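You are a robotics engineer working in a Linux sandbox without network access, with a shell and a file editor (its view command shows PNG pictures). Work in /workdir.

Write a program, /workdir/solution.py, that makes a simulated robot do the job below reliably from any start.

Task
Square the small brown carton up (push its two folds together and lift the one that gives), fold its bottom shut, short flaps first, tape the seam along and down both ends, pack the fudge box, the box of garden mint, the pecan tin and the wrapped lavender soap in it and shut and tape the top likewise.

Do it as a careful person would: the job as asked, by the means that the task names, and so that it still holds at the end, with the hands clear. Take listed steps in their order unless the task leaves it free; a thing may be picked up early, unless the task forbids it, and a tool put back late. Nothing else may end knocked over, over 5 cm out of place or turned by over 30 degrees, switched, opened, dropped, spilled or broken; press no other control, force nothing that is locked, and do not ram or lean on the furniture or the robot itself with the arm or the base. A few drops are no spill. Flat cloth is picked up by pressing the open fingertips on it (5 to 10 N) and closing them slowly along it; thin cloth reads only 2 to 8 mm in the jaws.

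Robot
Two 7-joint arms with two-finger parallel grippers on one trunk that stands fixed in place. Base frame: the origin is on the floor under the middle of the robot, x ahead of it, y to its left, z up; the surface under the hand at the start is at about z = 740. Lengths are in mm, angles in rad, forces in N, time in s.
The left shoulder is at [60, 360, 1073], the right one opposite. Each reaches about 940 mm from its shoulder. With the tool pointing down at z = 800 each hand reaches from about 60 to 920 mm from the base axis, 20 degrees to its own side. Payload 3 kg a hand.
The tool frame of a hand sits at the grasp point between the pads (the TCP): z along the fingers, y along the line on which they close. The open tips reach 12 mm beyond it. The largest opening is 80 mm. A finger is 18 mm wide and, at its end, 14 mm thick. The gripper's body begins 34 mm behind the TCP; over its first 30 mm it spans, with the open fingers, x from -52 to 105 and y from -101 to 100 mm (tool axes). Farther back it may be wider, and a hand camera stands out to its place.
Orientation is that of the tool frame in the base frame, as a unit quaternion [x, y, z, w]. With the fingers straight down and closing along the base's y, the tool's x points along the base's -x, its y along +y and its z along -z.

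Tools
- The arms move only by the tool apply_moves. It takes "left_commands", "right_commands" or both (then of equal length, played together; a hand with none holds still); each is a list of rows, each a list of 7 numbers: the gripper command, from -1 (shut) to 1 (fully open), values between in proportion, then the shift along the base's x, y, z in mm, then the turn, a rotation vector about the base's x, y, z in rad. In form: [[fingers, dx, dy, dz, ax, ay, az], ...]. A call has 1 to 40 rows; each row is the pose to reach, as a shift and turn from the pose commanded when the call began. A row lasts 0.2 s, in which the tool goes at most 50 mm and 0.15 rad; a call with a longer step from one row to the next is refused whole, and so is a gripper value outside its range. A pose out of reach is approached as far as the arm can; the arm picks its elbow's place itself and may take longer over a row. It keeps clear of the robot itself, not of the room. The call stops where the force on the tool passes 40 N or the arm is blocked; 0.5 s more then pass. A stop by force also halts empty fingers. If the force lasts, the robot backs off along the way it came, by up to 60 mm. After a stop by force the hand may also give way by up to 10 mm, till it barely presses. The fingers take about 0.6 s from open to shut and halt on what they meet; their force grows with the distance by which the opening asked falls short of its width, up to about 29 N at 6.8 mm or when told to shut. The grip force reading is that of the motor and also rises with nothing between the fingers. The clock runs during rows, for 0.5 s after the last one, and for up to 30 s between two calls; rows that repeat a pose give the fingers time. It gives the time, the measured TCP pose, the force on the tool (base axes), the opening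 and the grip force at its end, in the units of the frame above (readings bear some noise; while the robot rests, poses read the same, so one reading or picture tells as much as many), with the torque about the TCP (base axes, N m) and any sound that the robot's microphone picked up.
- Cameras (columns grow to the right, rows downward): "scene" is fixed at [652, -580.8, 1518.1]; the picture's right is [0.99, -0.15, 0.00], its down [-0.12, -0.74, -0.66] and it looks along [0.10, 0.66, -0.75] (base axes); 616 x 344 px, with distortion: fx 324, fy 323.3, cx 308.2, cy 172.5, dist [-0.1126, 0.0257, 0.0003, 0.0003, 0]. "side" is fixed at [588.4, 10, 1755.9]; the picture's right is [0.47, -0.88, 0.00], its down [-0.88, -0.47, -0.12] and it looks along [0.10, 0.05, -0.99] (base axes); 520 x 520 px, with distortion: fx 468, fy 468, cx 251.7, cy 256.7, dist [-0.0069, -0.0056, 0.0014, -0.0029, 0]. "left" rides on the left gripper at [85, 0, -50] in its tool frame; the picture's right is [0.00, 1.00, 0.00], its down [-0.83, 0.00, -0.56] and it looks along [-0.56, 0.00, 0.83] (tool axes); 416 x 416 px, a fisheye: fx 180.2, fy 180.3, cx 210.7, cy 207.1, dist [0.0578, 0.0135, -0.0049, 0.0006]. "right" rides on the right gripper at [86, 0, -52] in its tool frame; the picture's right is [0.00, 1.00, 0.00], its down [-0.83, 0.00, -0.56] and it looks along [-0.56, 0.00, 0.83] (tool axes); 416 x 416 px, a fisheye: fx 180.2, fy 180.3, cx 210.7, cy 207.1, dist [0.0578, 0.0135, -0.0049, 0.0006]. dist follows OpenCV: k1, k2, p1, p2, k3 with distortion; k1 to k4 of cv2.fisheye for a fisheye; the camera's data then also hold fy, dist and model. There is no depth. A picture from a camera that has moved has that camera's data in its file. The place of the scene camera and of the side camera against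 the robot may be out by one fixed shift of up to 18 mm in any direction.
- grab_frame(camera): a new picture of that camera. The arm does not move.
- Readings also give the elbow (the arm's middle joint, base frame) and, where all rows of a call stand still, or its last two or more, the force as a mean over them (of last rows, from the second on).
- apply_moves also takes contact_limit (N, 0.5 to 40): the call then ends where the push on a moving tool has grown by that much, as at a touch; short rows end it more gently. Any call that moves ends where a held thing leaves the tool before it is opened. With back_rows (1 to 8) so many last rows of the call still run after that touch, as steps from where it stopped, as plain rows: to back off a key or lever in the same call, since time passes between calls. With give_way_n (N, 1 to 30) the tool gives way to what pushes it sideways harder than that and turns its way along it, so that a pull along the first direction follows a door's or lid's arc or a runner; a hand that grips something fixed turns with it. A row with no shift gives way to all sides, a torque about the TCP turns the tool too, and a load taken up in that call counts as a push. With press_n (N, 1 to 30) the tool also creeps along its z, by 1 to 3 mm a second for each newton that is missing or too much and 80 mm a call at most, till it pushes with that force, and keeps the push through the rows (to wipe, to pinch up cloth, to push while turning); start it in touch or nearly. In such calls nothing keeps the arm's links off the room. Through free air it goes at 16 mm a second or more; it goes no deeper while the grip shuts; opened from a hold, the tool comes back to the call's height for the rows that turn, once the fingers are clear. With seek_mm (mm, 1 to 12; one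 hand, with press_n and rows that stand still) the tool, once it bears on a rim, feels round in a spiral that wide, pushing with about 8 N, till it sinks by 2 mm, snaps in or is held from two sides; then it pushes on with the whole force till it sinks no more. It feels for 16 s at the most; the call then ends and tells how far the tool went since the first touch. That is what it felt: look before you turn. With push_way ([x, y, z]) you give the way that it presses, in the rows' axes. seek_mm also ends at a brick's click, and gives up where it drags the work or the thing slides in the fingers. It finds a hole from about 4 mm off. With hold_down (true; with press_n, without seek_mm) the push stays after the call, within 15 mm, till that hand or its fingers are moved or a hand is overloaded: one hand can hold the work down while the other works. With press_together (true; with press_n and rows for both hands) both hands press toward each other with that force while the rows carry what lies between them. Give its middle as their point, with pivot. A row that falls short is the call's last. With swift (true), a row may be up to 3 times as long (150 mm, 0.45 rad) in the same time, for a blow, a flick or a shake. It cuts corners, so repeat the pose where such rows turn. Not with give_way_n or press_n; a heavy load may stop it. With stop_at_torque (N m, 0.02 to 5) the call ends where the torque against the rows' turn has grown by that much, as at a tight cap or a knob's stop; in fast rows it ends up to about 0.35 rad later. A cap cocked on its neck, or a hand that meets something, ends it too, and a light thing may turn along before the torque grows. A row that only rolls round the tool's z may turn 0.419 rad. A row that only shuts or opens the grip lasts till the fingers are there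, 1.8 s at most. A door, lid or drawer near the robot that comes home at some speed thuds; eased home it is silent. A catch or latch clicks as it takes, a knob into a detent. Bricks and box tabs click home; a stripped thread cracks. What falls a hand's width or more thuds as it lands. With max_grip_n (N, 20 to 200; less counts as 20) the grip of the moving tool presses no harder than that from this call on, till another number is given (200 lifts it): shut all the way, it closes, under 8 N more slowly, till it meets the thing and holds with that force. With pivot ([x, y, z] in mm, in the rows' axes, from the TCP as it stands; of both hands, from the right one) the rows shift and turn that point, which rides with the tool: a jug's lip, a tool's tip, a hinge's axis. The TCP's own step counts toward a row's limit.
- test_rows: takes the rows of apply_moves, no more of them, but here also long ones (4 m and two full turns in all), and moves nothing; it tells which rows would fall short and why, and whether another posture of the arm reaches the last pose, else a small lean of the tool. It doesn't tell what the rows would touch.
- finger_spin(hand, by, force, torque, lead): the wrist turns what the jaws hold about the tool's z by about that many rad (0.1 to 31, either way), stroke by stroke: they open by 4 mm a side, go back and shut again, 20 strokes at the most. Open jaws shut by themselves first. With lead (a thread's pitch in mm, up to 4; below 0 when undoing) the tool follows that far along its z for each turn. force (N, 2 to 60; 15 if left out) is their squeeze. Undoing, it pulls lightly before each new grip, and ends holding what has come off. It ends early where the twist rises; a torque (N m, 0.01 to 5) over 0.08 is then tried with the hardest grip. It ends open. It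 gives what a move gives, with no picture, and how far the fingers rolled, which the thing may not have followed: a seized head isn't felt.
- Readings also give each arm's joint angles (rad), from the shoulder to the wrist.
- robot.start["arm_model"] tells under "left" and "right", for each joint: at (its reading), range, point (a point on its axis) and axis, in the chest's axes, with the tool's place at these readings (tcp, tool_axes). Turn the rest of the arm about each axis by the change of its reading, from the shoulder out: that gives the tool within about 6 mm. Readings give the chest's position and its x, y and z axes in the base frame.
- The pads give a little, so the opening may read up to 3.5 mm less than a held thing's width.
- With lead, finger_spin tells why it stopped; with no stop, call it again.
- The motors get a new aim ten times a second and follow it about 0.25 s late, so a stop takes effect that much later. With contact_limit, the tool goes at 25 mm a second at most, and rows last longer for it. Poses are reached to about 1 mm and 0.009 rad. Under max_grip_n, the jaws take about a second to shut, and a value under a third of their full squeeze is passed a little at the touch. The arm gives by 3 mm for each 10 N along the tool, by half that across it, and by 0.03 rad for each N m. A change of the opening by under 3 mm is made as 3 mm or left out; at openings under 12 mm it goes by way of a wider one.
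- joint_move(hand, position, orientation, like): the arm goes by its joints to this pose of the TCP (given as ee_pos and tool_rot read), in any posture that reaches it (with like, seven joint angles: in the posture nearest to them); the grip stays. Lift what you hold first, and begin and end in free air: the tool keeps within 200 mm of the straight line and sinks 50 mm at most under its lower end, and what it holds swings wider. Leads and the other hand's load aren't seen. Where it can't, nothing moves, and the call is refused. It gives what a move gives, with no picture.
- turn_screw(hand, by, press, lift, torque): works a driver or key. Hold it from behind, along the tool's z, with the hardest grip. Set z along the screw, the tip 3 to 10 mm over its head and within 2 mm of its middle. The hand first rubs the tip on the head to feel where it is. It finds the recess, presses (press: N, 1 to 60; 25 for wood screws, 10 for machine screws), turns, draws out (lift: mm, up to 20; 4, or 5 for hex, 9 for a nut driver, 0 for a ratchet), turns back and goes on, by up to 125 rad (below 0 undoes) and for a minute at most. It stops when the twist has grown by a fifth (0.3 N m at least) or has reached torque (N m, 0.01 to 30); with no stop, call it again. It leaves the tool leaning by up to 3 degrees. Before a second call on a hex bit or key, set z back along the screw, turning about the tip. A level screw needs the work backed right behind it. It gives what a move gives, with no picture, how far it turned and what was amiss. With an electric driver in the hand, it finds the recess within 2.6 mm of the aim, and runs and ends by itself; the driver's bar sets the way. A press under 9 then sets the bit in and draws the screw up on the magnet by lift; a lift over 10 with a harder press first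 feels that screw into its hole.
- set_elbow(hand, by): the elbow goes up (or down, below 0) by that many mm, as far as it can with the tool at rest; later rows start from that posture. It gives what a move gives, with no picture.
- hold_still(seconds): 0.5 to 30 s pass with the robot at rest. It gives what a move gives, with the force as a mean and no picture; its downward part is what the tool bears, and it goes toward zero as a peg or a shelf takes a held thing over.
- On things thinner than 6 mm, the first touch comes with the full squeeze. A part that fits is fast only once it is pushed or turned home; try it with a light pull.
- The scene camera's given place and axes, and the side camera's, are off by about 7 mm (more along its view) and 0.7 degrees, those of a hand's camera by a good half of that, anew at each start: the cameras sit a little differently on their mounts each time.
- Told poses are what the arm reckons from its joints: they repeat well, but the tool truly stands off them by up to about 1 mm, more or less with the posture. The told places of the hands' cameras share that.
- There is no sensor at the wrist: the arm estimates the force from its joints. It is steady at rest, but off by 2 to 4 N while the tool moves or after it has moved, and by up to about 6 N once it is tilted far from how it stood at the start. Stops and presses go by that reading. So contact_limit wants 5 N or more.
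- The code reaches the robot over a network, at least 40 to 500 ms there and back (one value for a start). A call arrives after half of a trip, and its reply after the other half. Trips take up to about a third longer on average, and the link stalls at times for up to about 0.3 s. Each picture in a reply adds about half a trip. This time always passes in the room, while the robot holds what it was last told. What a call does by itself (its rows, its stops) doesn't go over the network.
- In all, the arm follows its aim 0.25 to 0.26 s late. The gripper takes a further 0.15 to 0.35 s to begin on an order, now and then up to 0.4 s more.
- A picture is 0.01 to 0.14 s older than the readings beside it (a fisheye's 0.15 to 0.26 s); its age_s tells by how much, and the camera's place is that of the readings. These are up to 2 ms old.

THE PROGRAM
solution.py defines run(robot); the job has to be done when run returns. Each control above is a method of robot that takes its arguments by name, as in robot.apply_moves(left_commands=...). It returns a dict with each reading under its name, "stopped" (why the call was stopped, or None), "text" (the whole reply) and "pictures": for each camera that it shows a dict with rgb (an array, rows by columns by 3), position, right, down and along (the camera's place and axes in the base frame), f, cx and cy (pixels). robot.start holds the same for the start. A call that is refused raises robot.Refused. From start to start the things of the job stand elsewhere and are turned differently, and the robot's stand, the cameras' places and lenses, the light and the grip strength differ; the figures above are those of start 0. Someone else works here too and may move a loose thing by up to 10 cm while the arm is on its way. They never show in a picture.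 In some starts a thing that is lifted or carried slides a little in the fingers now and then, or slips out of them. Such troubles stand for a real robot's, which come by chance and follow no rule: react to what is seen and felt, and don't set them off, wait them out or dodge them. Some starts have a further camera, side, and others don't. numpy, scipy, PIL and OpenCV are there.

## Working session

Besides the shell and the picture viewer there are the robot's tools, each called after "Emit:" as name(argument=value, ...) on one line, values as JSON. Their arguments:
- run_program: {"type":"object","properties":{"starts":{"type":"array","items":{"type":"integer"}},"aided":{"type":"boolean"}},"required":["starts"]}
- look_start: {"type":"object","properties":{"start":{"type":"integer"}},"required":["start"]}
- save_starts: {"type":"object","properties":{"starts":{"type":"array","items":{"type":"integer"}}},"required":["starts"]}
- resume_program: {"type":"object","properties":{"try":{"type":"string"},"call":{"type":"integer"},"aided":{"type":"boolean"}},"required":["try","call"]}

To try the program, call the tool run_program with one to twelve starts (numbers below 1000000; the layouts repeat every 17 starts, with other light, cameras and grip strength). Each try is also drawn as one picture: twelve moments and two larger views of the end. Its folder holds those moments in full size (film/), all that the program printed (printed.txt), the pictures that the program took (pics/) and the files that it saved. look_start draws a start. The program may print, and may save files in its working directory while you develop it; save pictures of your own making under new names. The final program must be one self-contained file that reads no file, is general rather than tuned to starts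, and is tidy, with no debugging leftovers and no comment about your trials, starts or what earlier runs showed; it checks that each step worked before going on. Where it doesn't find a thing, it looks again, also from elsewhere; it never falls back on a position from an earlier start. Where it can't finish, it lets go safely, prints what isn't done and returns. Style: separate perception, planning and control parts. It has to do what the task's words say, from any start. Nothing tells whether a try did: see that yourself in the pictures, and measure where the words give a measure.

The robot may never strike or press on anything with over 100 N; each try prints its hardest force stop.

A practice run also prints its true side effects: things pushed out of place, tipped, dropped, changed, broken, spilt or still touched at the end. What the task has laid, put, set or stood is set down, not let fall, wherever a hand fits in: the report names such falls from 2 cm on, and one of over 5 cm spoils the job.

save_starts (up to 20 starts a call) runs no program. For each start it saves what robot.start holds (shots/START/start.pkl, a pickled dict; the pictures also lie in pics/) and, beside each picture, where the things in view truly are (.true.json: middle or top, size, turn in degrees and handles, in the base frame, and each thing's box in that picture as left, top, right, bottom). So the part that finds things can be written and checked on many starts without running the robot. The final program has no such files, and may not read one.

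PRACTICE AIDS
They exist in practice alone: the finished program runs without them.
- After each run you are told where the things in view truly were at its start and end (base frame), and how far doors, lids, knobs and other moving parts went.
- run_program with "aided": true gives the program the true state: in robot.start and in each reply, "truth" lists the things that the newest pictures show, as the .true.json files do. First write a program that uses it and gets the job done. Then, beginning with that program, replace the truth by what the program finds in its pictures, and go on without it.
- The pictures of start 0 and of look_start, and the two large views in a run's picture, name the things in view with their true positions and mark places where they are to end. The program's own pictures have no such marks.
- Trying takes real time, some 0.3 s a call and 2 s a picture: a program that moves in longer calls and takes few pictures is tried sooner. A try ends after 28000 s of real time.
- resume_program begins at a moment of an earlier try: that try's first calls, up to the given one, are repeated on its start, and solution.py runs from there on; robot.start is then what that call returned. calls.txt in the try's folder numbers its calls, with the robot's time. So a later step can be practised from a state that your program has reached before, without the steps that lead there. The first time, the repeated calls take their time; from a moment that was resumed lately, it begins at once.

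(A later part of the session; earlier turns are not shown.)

View /workdir/v/a.png

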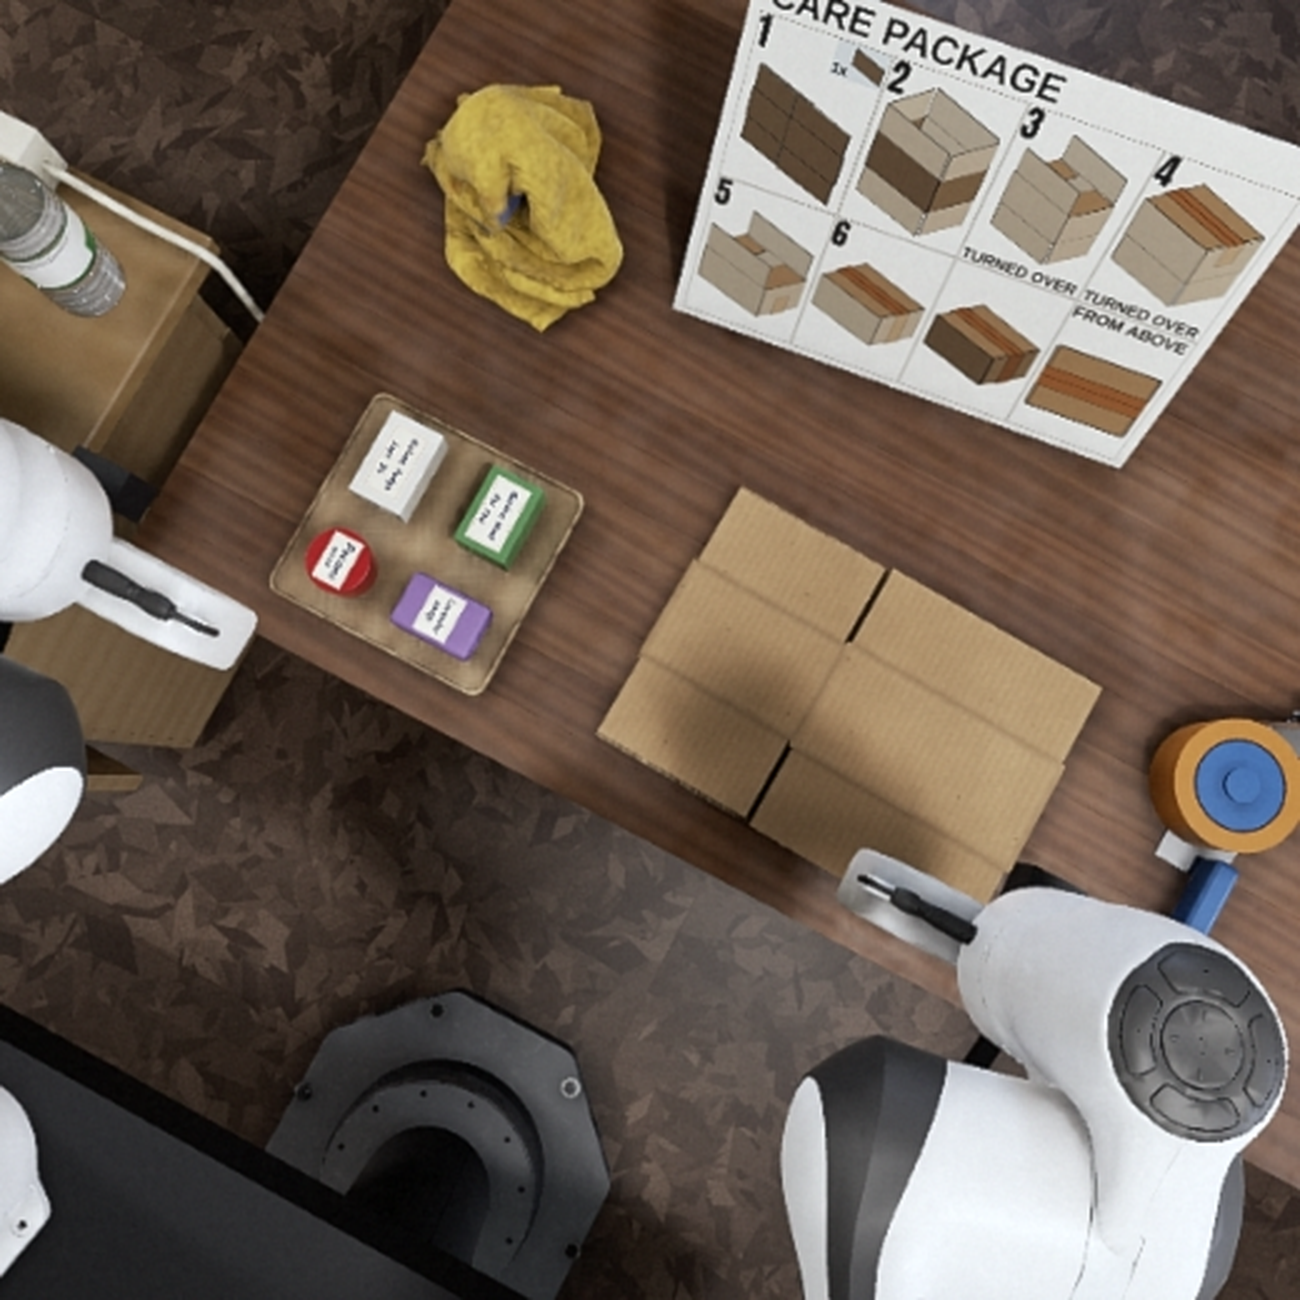

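View /workdir/v/b.png

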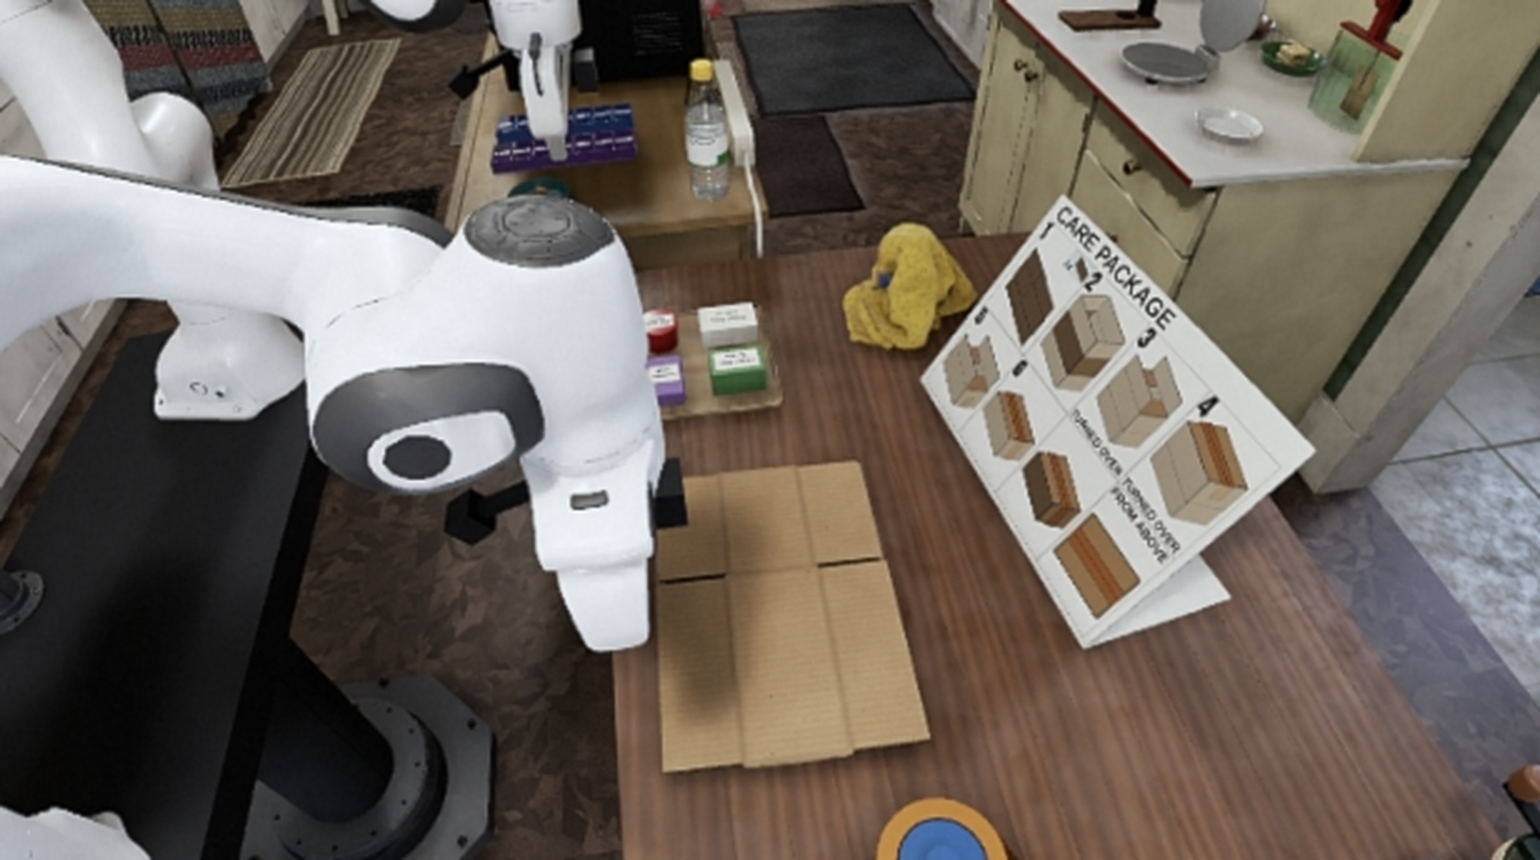

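View /workdir/v/c.png

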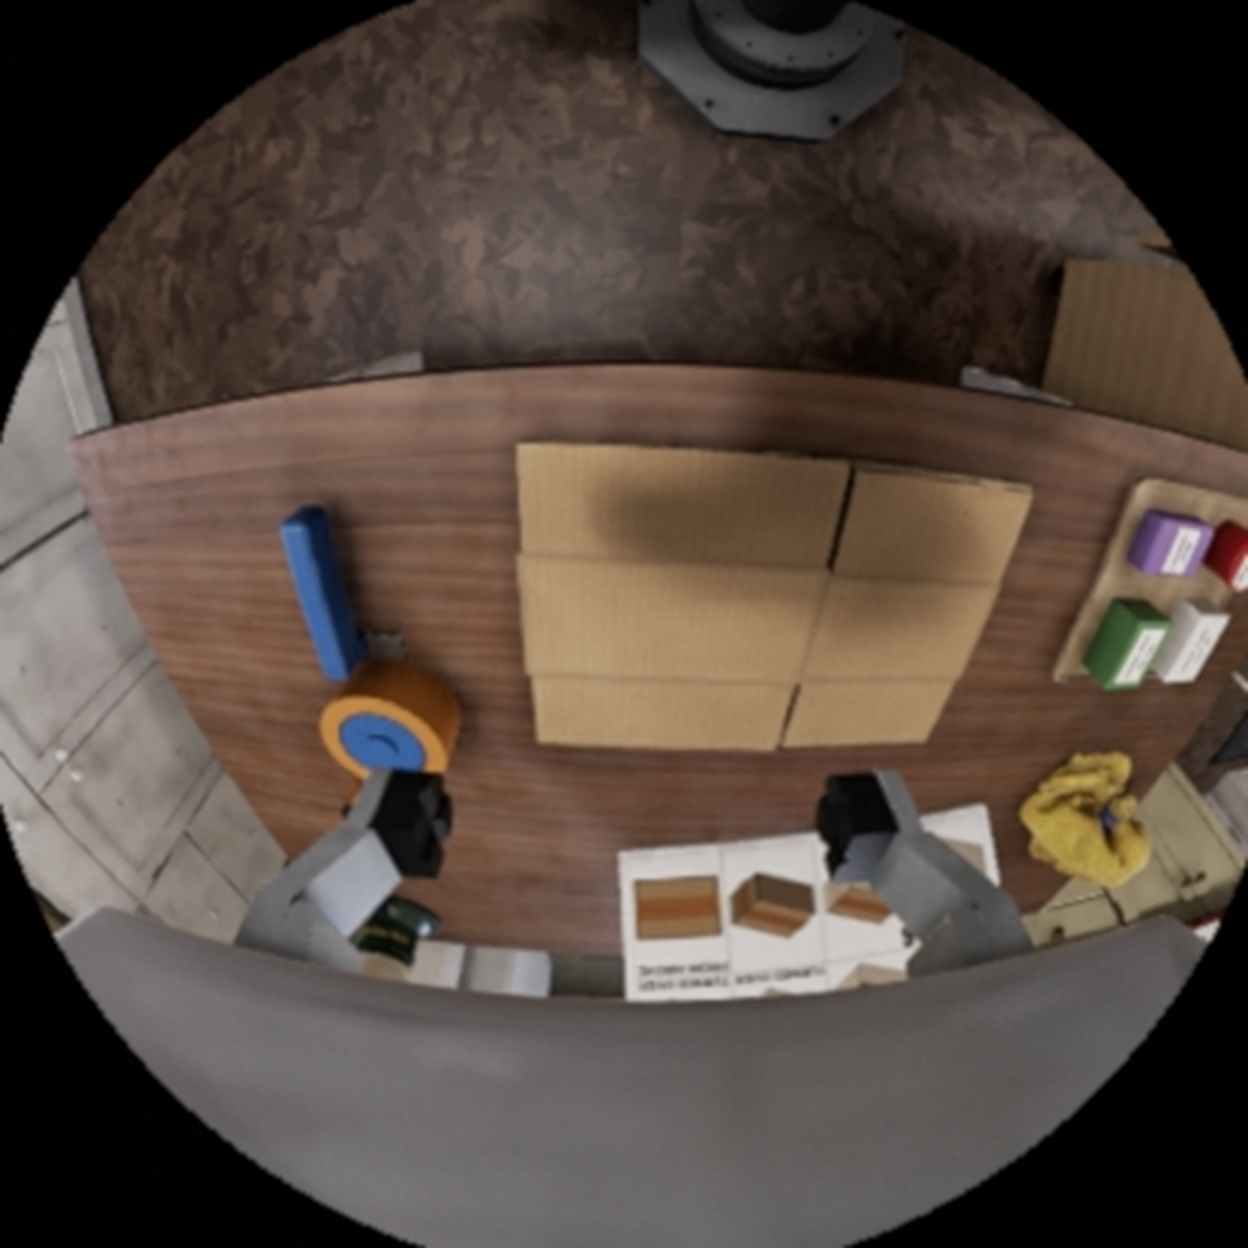

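```bash
cd /workdir; cat > dev/mont.py <<'E'
import sys
from PIL import Image, ImageDraw
# mont.py out cols scale files...
out=sys.argv[1]; cols=int(sys.argv[2]); s=float(sys.argv[3]); fs=sys.argv[4:]
ims=[Image.open(f).convert('RGB') for f in fs]
ims=[i.resize((int(i.width*s),int(i.height*s)),Image.LANCZOS) for i in ims]
w=max(i.width for i in ims);h=max(i.height for i in ims)
rows=(len(ims)+cols-1)//cols
M=Image.new('RGB',(w*cols,h*rows))
for k,i in enumerate(ims):
    d=ImageDraw.Draw(i); t=fs[k][-32:]; d.rectangle((0,0,6*len(t)+2,11),fill=(0,0,0)); d.text((1,0),t,fill=(255,255,0))
    M.paste(i,((k%cols)*w,(k//cols)*h))
M.save(out)
E
python3 dev/mont.py v/a.png 3 1 $(for i in 0 1 2 3 4 5 6 7 8; do echo shots/$i/pics/000_side.png; done);python3 dev/mont.py v/b.png 3 1 $(for i in 9 10 11 12 13 14 15 16; do echo shots/$i/pics/000_side.png; done)
python3 - <<'E'
import json,glob,pickle
for s in range(17):
    T={}
    for f in glob.glob(f'shots/{s}/pics/*.true.json'):
        for t in json.load(open(f))['things']: T[t['name']]=t
    d=pickle.load(open(f'shots/{s}/start.pkl','rb'))
    print('==',s,d['left_ee_pos'],d['right_ee_pos'],d['chest position'], d['pictures']['scene']['position'], d['pictures']['side']['position'])
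    for n,t in sorted(T.items()):
        if 'flap' in n or 'wall' in n: continue
        print('   ',n,t.get('centre',t.get('top')),t.get('size'),t.get('yaw'),t.get('foot_top_z'),t.get('handles'))
E
```

```text
== 0 [559.0, 329.7, 1072.7] [602.5, -225.7, 1008.7] [0.1, -0.1, 1072.9] [ 652.  -580.8 1518.1] [ 588.4   10.  1755.9]
    blue tape gun [783.0, -437.0, 769.0] [307.0, 125.0, 58.0] -3.0 [740.0, 798.0] [[689.0, -449.0, 769.0]]
    box of garden mint [738.0, 213.0, 764.0] [72.0, 48.0, 40.0] 180.0 [744.0, 784.0] None
    fudge box [739.0, 313.0, 760.0] [78.0, 50.0, 32.0] 180.0 [744.0, 776.0] None
    lid [750.0, 610.0, 1010.0] [32.0, 32.0, 13.0] 90.0 [1003.0, 1016.0] None
    pecan tin [642.0, 313.0, 763.0] [55.0, 55.0, 38.0] 180.0 [744.0, 782.0] None
    small brown carton inside [691.0, -50.0, 818.0] [198.0, 138.0] -93.0 None None
    wooden gift tray [693.0, 263.0, 745.0] [200.0, 210.0, 10.0] 180.0 [740.0, 750.0] None
    wrapped lavender soap [641.0, 218.0, 757.0] [50.0, 74.0, 26.0] 180.0 [744.0, 770.0] None
== 1 [629.1, 173.1, 1024.4] [582.5, -237.1, 1025.0] [-0.1, -0.0, 1073.1] [ 691.8  533.2 1478.9] [ 585.5  -57.5 1751.5]
    box of garden mint [831.0, 184.0, 764.0] [72.0, 48.0, 40.0] -87.0 [744.0, 784.0] None
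    fudge box [731.0, 179.0, 760.0] [78.0, 50.0, 32.0] -87.0 [744.0, 776.0] None
    lid [750.0, 510.0, 1010.0] [32.0, 32.0, 13.0] 90.0 [1003.0, 1016.0] None
    pecan tin [736.0, 82.0, 763.0] [55.0, 55.0, 38.0] -87.0 [744.0, 782.0] None
    small brown carton [771.0, -168.0, 742.0] [210.0, 101.0, 4.0] -99.0 [740.0, 743.0] None
    small brown carton inside [727.0, -161.0, 818.0] [198.0, 138.0] -99.0 None None
    water bottle [750.0, 510.0, 906.0] [64.0, 64.0, 213.0] 90.0 [800.0, 1013.0] None
    wooden gift tray [783.0, 137.0, 745.0] [200.0, 210.0, 10.0] -87.0 [740.0, 750.0] None
    wrapped lavender soap [831.0, 87.0, 757.0] [50.0, 74.0, 26.0] -87.0 [744.0, 770.0] None
== 2 [538.5, 235.4, 993.7] [593.2, -177.3, 1067.2] [0.1, -0.1, 1073.0] [ 506.6 -664.5 1450.9] [ 529.8   -5.1 1753.9]
    box of garden mint [530.0, 165.0, 764.0] [72.0, 48.0, 40.0] 70.0 [744.0, 784.0] None
    fudge box [624.0, 131.0, 760.0] [78.0, 50.0, 32.0] 70.0 [744.0, 776.0] None
    lid [650.0, 560.0, 1010.0] [32.0, 32.0, 13.0] 90.0 [1003.0, 1016.0] None
    pecan tin [657.0, 222.0, 763.0] [55.0, 55.0, 38.0] 70.0 [744.0, 782.0] None
    small brown carton [640.0, -72.0, 742.0] [210.0, 101.0, 4.0] -86.0 [740.0, 743.0] None
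    small brown carton inside [595.0, -75.0, 818.0] [198.0, 138.0] -86.0 None None
    wooden gift tray [592.0, 190.0, 745.0] [200.0, 210.0, 10.0] 70.0 [740.0, 750.0] None
    wrapped lavender soap [567.0, 254.0, 757.0] [50.0, 74.0, 26.0] 70.0 [744.0, 770.0] None
== 3 [593.5, 317.5, 993.3] [577.0, -144.9, 1014.4] [-0.0, -0.1, 1072.9] [  -93.4 -1010.   1859.6] [ 370.4   43.2 1709. ]
    box of garden mint [706.0, 318.0, 764.0] [72.0, 48.0, 40.0] -78.0 [744.0, 784.0] None
    fudge box [609.0, 297.0, 760.0] [78.0, 50.0, 32.0] -78.0 [744.0, 776.0] None
    lid [700.0, 610.0, 1010.0] [32.0, 32.0, 13.0] 90.0 [1003.0, 1016.0] None
    pecan tin [629.0, 202.0, 763.0] [55.0, 55.0, 38.0] -78.0 [744.0, 782.0] None
    small brown carton [635.0, -11.0, 742.0] [210.0, 101.0, 4.0] -65.0 [740.0, 743.0] None
    small brown carton inside [595.0, -30.0, 818.0] [198.0, 138.0] -65.0 None None
    water bottle [700.0, 610.0, 906.0] [64.0, 64.0, 213.0] 90.0 [800.0, 1013.0] None
    wooden gift tray [667.0, 263.0, 745.0] [200.0, 210.0, 10.0] -78.0 [740.0, 750.0] None
    wrapped lavender soap [722.0, 222.0, 757.0] [50.0, 74.0, 26.0] -78.0 [744.0, 770.0] None
== 4 [613.4, 236.0, 1081.2] [606.1, -195.2, 1069.3] [-0.0, 0.1, 1072.9] [ 419.1 -635.6 1471.1] [ 502.9  115.1 1734.3]
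    box of garden mint [724.0, 244.0, 764.0] [72.0, 48.0, 40.0] -81.0 [744.0, 784.0] None
    fudge box [626.0, 228.0, 760.0] [78.0, 50.0, 32.0] -81.0 [744.0, 776.0] None
    lid [650.0, 560.0, 1010.0] [32.0, 32.0, 13.0] 90.0 [1003.0, 1016.0] None
    pecan tin [641.0, 133.0, 763.0] [55.0, 55.0, 38.0] -81.0 [744.0, 782.0] None
    small brown carton [592.0, -70.0, 742.0] [210.0, 101.0, 4.0] -62.0 [740.0, 743.0] None
    small brown carton inside [553.0, -91.0, 818.0] [198.0, 138.0] -62.0 None None
    wooden gift tray [682.0, 192.0, 745.0] [200.0, 210.0, 10.0] -81.0 [740.0, 750.0] None
    wrapped lavender soap [735.0, 148.0, 757.0] [50.0, 74.0, 26.0] -81.0 [744.0, 770.0] None
== 5 [541.2, 383.4, 1058.7] [555.8, -109.6, 1042.8] [0.1, -0.1, 1072.8] [ 141.2 -726.4 1649.5] [ 492.7  128.  1734.4]
    box of garden mint [644.0, 243.0, 764.0] [72.0, 48.0, 40.0] 138.0 [744.0, 784.0] None
    fudge box [712.0, 317.0, 760.0] [78.0, 50.0, 32.0] 138.0 [744.0, 776.0] None
    lid [650.0, 660.0, 1010.0] [32.0, 32.0, 13.0] 90.0 [1003.0, 1016.0] None
    pecan tin [640.0, 382.0, 763.0] [55.0, 55.0, 38.0] 138.0 [744.0, 782.0] None
    small brown carton [612.0, -3.0, 742.0] [210.0, 101.0, 4.0] -59.0 [740.0, 743.0] None
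    small brown carton inside [573.0, -26.0, 818.0] [198.0, 138.0] -59.0 None None
    water bottle [650.0, 660.0, 906.0] [64.0, 64.0, 213.0] 90.0 [800.0, 1013.0] None
    wooden gift tray [645.0, 310.0, 745.0] [200.0, 210.0, 10.0] 138.0 [740.0, 750.0] None
    wrapped lavender soap [576.0, 312.0, 757.0] [50.0, 74.0, 26.0] 138.0 [744.0, 770.0] None
== 6 [574.6, 335.3, 991.2] [645.8, -235.2, 1027.8] [0.0, -0.1, 1073.1] [1166.6  331.3 1504.5] [ 295.8    8.9 1733.8]
    blue tape gun [651.0, -460.0, 769.0] [307.0, 125.0, 58.0] 19.0 [740.0, 798.0] [[568.0, -507.0, 769.0]]
    box of garden mint [645.0, 292.0, 764.0] [72.0, 48.0, 40.0] -97.0 [744.0, 784.0] None
    fudge box [546.0, 305.0, 760.0] [78.0, 50.0, 32.0] -97.0 [744.0, 776.0] None
    lid [650.0, 610.0, 1010.0] [32.0, 32.0, 13.0] 90.0 [1003.0, 1016.0] None
    pecan tin [534.0, 209.0, 763.0] [55.0, 55.0, 38.0] -97.0 [744.0, 782.0] None
    small brown carton [620.0, -41.0, 742.0] [210.0, 101.0, 4.0] -105.0 [740.0, 743.0] None
    small brown carton inside [577.0, -29.0, 818.0] [198.0, 138.0] -105.0 None None
    water bottle [650.0, 610.0, 906.0] [64.0, 64.0, 213.0] 90.0 [800.0, 1013.0] None
    wooden gift tray [590.0, 254.0, 745.0] [200.0, 210.0, 10.0] -97.0 [740.0, 750.0] None
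    wrapped lavender soap [628.0, 197.0, 757.0] [50.0, 74.0, 26.0] -97.0 [744.0, 770.0] None
== 7 [598.7, 209.9, 997.6] [615.8, -245.8, 1009.2] [0.1, 0.0, 1073.0] [ 374.8 -698.3 1335.7] [ 296.3  -20.9 1670.4]
    box of garden mint [694.0, 267.0, 764.0] [72.0, 48.0, 40.0] -68.0 [744.0, 784.0] None
    fudge box [601.0, 230.0, 760.0] [78.0, 50.0, 32.0] -68.0 [744.0, 776.0] None
    pecan tin [638.0, 140.0, 763.0] [55.0, 55.0, 38.0] -68.0 [744.0, 782.0] None
    small brown carton [591.0, -99.0, 742.0] [210.0, 101.0, 4.0] -65.0 [740.0, 743.0] None
    small brown carton inside [550.0, -118.0, 818.0] [198.0, 138.0] -65.0 None None
    wooden gift tray [665.0, 207.0, 745.0] [200.0, 210.0, 10.0] -68.0 [740.0, 750.0] None
    wrapped lavender soap [726.0, 176.0, 757.0] [50.0, 74.0, 26.0] -68.0 [744.0, 770.0] None
== 8 [572.4, 254.6, 991.0] [543.7, -151.8, 984.4] [0.1, 0.1, 1072.9] [ 600.3 -709.4 1382.2] [ 789.1  147.2 1710. ]
    box of garden mint [564.0, 197.0, 764.0] [72.0, 48.0, 40.0] 53.0 [744.0, 784.0] None
    fudge box [643.0, 136.0, 760.0] [78.0, 50.0, 32.0] 53.0 [744.0, 776.0] None
    pecan tin [702.0, 213.0, 763.0] [55.0, 55.0, 38.0] 53.0 [744.0, 782.0] None
    small brown carton [624.0, -102.0, 742.0] [210.0, 101.0, 4.0] -88.0 [740.0, 743.0] None
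    small brown carton inside [579.0, -103.0, 818.0] [198.0, 138.0] -88.0 None None
    wooden gift tray [631.0, 202.0, 745.0] [200.0, 210.0, 10.0] 53.0 [740.0, 750.0] None
    wrapped lavender soap [626.0, 271.0, 757.0] [50.0, 74.0, 26.0] 53.0 [744.0, 770.0] None
== 9 [556.7, 346.1, 1006.3] [610.8, -163.0, 1047.9] [0.1, -0.1, 1073.0] [ 317.2 -483.9 1487.9] [ 448.3  123.9 1715.1]
    box of garden mint [678.0, 191.0, 764.0] [72.0, 48.0, 40.0] 157.0 [744.0, 784.0] None
    fudge box [717.0, 283.0, 760.0] [78.0, 50.0, 32.0] 157.0 [744.0, 776.0] None
    pecan tin [628.0, 321.0, 763.0] [55.0, 55.0, 38.0] 157.0 [744.0, 782.0] None
    small brown carton [686.0, -49.0, 742.0] [210.0, 101.0, 4.0] -103.0 [740.0, 743.0] None
    small brown carton inside [643.0, -39.0, 818.0] [198.0, 138.0] -103.0 None None
    water bottle [700.0, 610.0, 906.0] [64.0, 64.0, 213.0] 90.0 [800.0, 1013.0] None
    wooden gift tray [656.0, 255.0, 745.0] [200.0, 210.0, 10.0] 157.0 [740.0, 750.0] None
    wrapped lavender soap [591.0, 234.0, 757.0] [50.0, 74.0, 26.0] 157.0 [744.0, 770.0] None
== 10 [492.2, 167.5, 1006.6] [643.6, -213.4, 1009.4] [0.2, 0.0, 1073.0] [1215.1  138.2 1405.6] [ 419.6  593.6 1381.1]
    blue tape gun [684.0, -480.0, 769.0] [307.0, 125.0, 58.0] -1.0 [740.0, 798.0] [[590.0, -496.0, 769.0]]
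    box of garden mint [599.0, 133.0, 764.0] [72.0, 48.0, 40.0] 115.0 [744.0, 784.0] None
    fudge box [689.0, 176.0, 760.0] [78.0, 50.0, 32.0] 115.0 [744.0, 776.0] None
    pecan tin [648.0, 263.0, 763.0] [55.0, 55.0, 38.0] 115.0 [744.0, 782.0] None
    small brown carton [616.0, -111.0, 742.0] [210.0, 101.0, 4.0] -98.0 [740.0, 743.0] None
    small brown carton inside [572.0, -105.0, 818.0] [198.0, 138.0] -98.0 None None
    wooden gift tray [625.0, 195.0, 745.0] [200.0, 210.0, 10.0] 115.0 [740.0, 750.0] None
    wrapped lavender soap [562.0, 223.0, 757.0] [50.0, 74.0, 26.0] 115.0 [744.0, 770.0] None
== 11 [590.5, 223.8, 988.6] [612.4, -261.3, 1069.2] [0.1, 0.2, 1073.0] [ 421.3 -738.2 1358.4] [ 376.4  -10.4 1669.1]
    box of garden mint [629.0, 119.0, 764.0] [72.0, 48.0, 40.0] 79.0 [744.0, 784.0] None
    fish oil capsule [420.0, 513.0, 810.0] [24.0, 10.0, 10.0] 2.0 [802.0, 817.0] None
    fudge box [727.0, 101.0, 760.0] [78.0, 50.0, 32.0] 79.0 [744.0, 776.0] None
    lid [700.0, 510.0, 1010.0] [32.0, 32.0, 13.0] 90.0 [1003.0, 1016.0] None
    pecan tin [745.0, 196.0, 763.0] [55.0, 55.0, 38.0] 79.0 [744.0, 782.0] None
    small brown carton [706.0, -170.0, 742.0] [210.0, 101.0, 4.0] -70.0 [740.0, 743.0] None
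    small brown carton inside [664.0, -185.0, 818.0] [198.0, 138.0] -70.0 None None
    water bottle [700.0, 510.0, 906.0] [64.0, 64.0, 213.0] 90.0 [800.0, 1013.0] None
    wooden gift tray [686.0, 154.0, 745.0] [200.0, 210.0, 10.0] 79.0 [740.0, 750.0] None
    wrapped lavender soap [652.0, 214.0, 757.0] [50.0, 74.0, 26.0] 79.0 [744.0, 770.0] None
== 12 [550.0, 180.4, 995.7] [500.5, -192.6, 983.3] [0.1, 0.1, 1072.9] [  581.6 -1034.   1653.6] [ 511.4   34.8 1753.2]
    box of garden mint [814.0, 170.0, 764.0] [72.0, 48.0, 40.0] -117.0 [744.0, 784.0] None
    fish oil capsule [520.0, 513.0, 810.0] [24.0, 10.0, 10.0] 2.0 [802.0, 817.0] None
    fudge box [725.0, 216.0, 760.0] [78.0, 50.0, 32.0] -117.0 [744.0, 776.0] None
    pecan tin [681.0, 130.0, 763.0] [55.0, 55.0, 38.0] -117.0 [744.0, 782.0] None
    pill dish [520.0, 530.0, 810.0] [100.0, 98.0, 21.0] 0.0 [800.0, 821.0] None
    small brown carton [733.0, -117.0, 742.0] [210.0, 101.0, 4.0] -74.0 [740.0, 743.0] None
    small brown carton inside [690.0, -130.0, 818.0] [198.0, 138.0] -74.0 None None
    wooden gift tray [749.0, 153.0, 745.0] [200.0, 210.0, 10.0] -117.0 [740.0, 750.0] None
    wrapped lavender soap [765.0, 86.0, 757.0] [50.0, 74.0, 26.0] -117.0 [744.0, 770.0] None
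== 13 [551.4, 221.2, 1000.9] [636.5, -259.0, 1046.4] [0.0, -0.3, 1073.0] [ 464.9 -755.4 1425.1] [ 514.4  -25.4 1766.9]
    box of garden mint [590.0, 218.0, 764.0] [72.0, 48.0, 40.0] -10.0 [744.0, 784.0] None
    fudge box [572.0, 120.0, 760.0] [78.0, 50.0, 32.0] -10.0 [744.0, 776.0] None
    pecan tin [667.0, 102.0, 763.0] [55.0, 55.0, 38.0] -10.0 [744.0, 782.0] None
    small brown carton inside [700.0, -105.0, 818.0] [198.0, 138.0] -118.0 None None
    water bottle [700.0, 510.0, 906.0] [64.0, 64.0, 213.0] 90.0 [800.0, 1013.0] None
    wooden gift tray [625.0, 161.0, 745.0] [200.0, 210.0, 10.0] -10.0 [740.0, 750.0] None
    wrapped lavender soap [684.0, 196.0, 757.0] [50.0, 74.0, 26.0] -10.0 [744.0, 770.0] None
== 14 [589.8, 341.4, 1037.9] [593.0, -262.3, 1014.9] [-0.0, 0.1, 1073.2] [1075.9   97.6 1601.7] [ 367.1  165.4 1705.4]
    box of garden mint [524.0, 225.0, 764.0] [72.0, 48.0, 40.0] 6.0 [744.0, 784.0] None
    fudge box [535.0, 125.0, 760.0] [78.0, 50.0, 32.0] 6.0 [744.0, 776.0] None
    lid [650.0, 560.0, 1010.0] [32.0, 32.0, 13.0] 90.0 [1003.0, 1016.0] None
    pecan tin [632.0, 136.0, 763.0] [55.0, 55.0, 38.0] 6.0 [744.0, 782.0] None
    small brown carton [649.0, -68.0, 742.0] [210.0, 101.0, 4.0] -99.0 [740.0, 743.0] None
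    small brown carton inside [604.0, -61.0, 818.0] [198.0, 138.0] -99.0 None None
    water bottle [650.0, 560.0, 906.0] [64.0, 64.0, 213.0] 90.0 [800.0, 1013.0] None
    wooden gift tray [575.0, 180.0, 745.0] [200.0, 210.0, 10.0] 6.0 [740.0, 750.0] None
    wrapped lavender soap [621.0, 230.0, 757.0] [50.0, 74.0, 26.0] 6.0 [744.0, 770.0] None
== 15 [501.9, 250.2, 992.0] [572.9, -212.7, 1061.0] [0.0, 0.1, 1072.9] [ 620.9  730.3 1431.5] [ 492.1   37.2 1790.4]
    blue tape gun [688.0, -417.0, 769.0] [307.0, 125.0, 58.0] -1.0 [740.0, 798.0] [[595.0, -433.0, 769.0]]
    box of garden mint [577.0, 270.0, 764.0] [72.0, 48.0, 40.0] 23.0 [744.0, 784.0] None
    fudge box [616.0, 178.0, 760.0] [78.0, 50.0, 32.0] 23.0 [744.0, 776.0] None
    pecan tin [705.0, 216.0, 763.0] [55.0, 55.0, 38.0] 23.0 [744.0, 782.0] None
    small brown carton [586.0, -53.0, 742.0] [210.0, 101.0, 4.0] -67.0 [740.0, 743.0] None
    small brown carton inside [545.0, -70.0, 818.0] [198.0, 138.0] -67.0 None None
    wooden gift tray [638.0, 242.0, 745.0] [200.0, 210.0, 10.0] 23.0 [740.0, 750.0] None
    wrapped lavender soap [668.0, 304.0, 757.0] [50.0, 74.0, 26.0] 23.0 [744.0, 770.0] None
== 16 [483.1, 247.3, 1005.9] [579.7, -199.6, 1038.7] [0.0, 0.1, 1073.0] [ 118.2 -843.7 1584.1] [ 462.9   22.3 1756.5]
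    box of garden mint [562.0, 204.0, 764.0] [72.0, 48.0, 40.0] 46.0 [744.0, 784.0] None
    fudge box [634.0, 135.0, 760.0] [78.0, 50.0, 32.0] 46.0 [744.0, 776.0] None
    lid [650.0, 560.0, 1010.0] [32.0, 32.0, 13.0] 90.0 [1003.0, 1016.0] None
    pecan tin [701.0, 205.0, 763.0] [55.0, 55.0, 38.0] 46.0 [744.0, 782.0] None
    small brown carton [607.0, -87.0, 742.0] [210.0, 101.0, 4.0] -6.0 [740.0, 743.0] None
    small brown carton inside [602.0, -131.0, 818.0] [198.0, 138.0] -6.0 None None
    water bottle [650.0, 560.0, 906.0] [64.0, 64.0, 213.0] 90.0 [800.0, 1013.0] None
    wooden gift tray [629.0, 202.0, 745.0] [200.0, 210.0, 10.0] 46.0 [740.0, 750.0] None
    wrapped lavender soap [633.0, 271.0, 757.0] [50.0, 74.0, 26.0] 46.0 [744.0, 770.0] None
```

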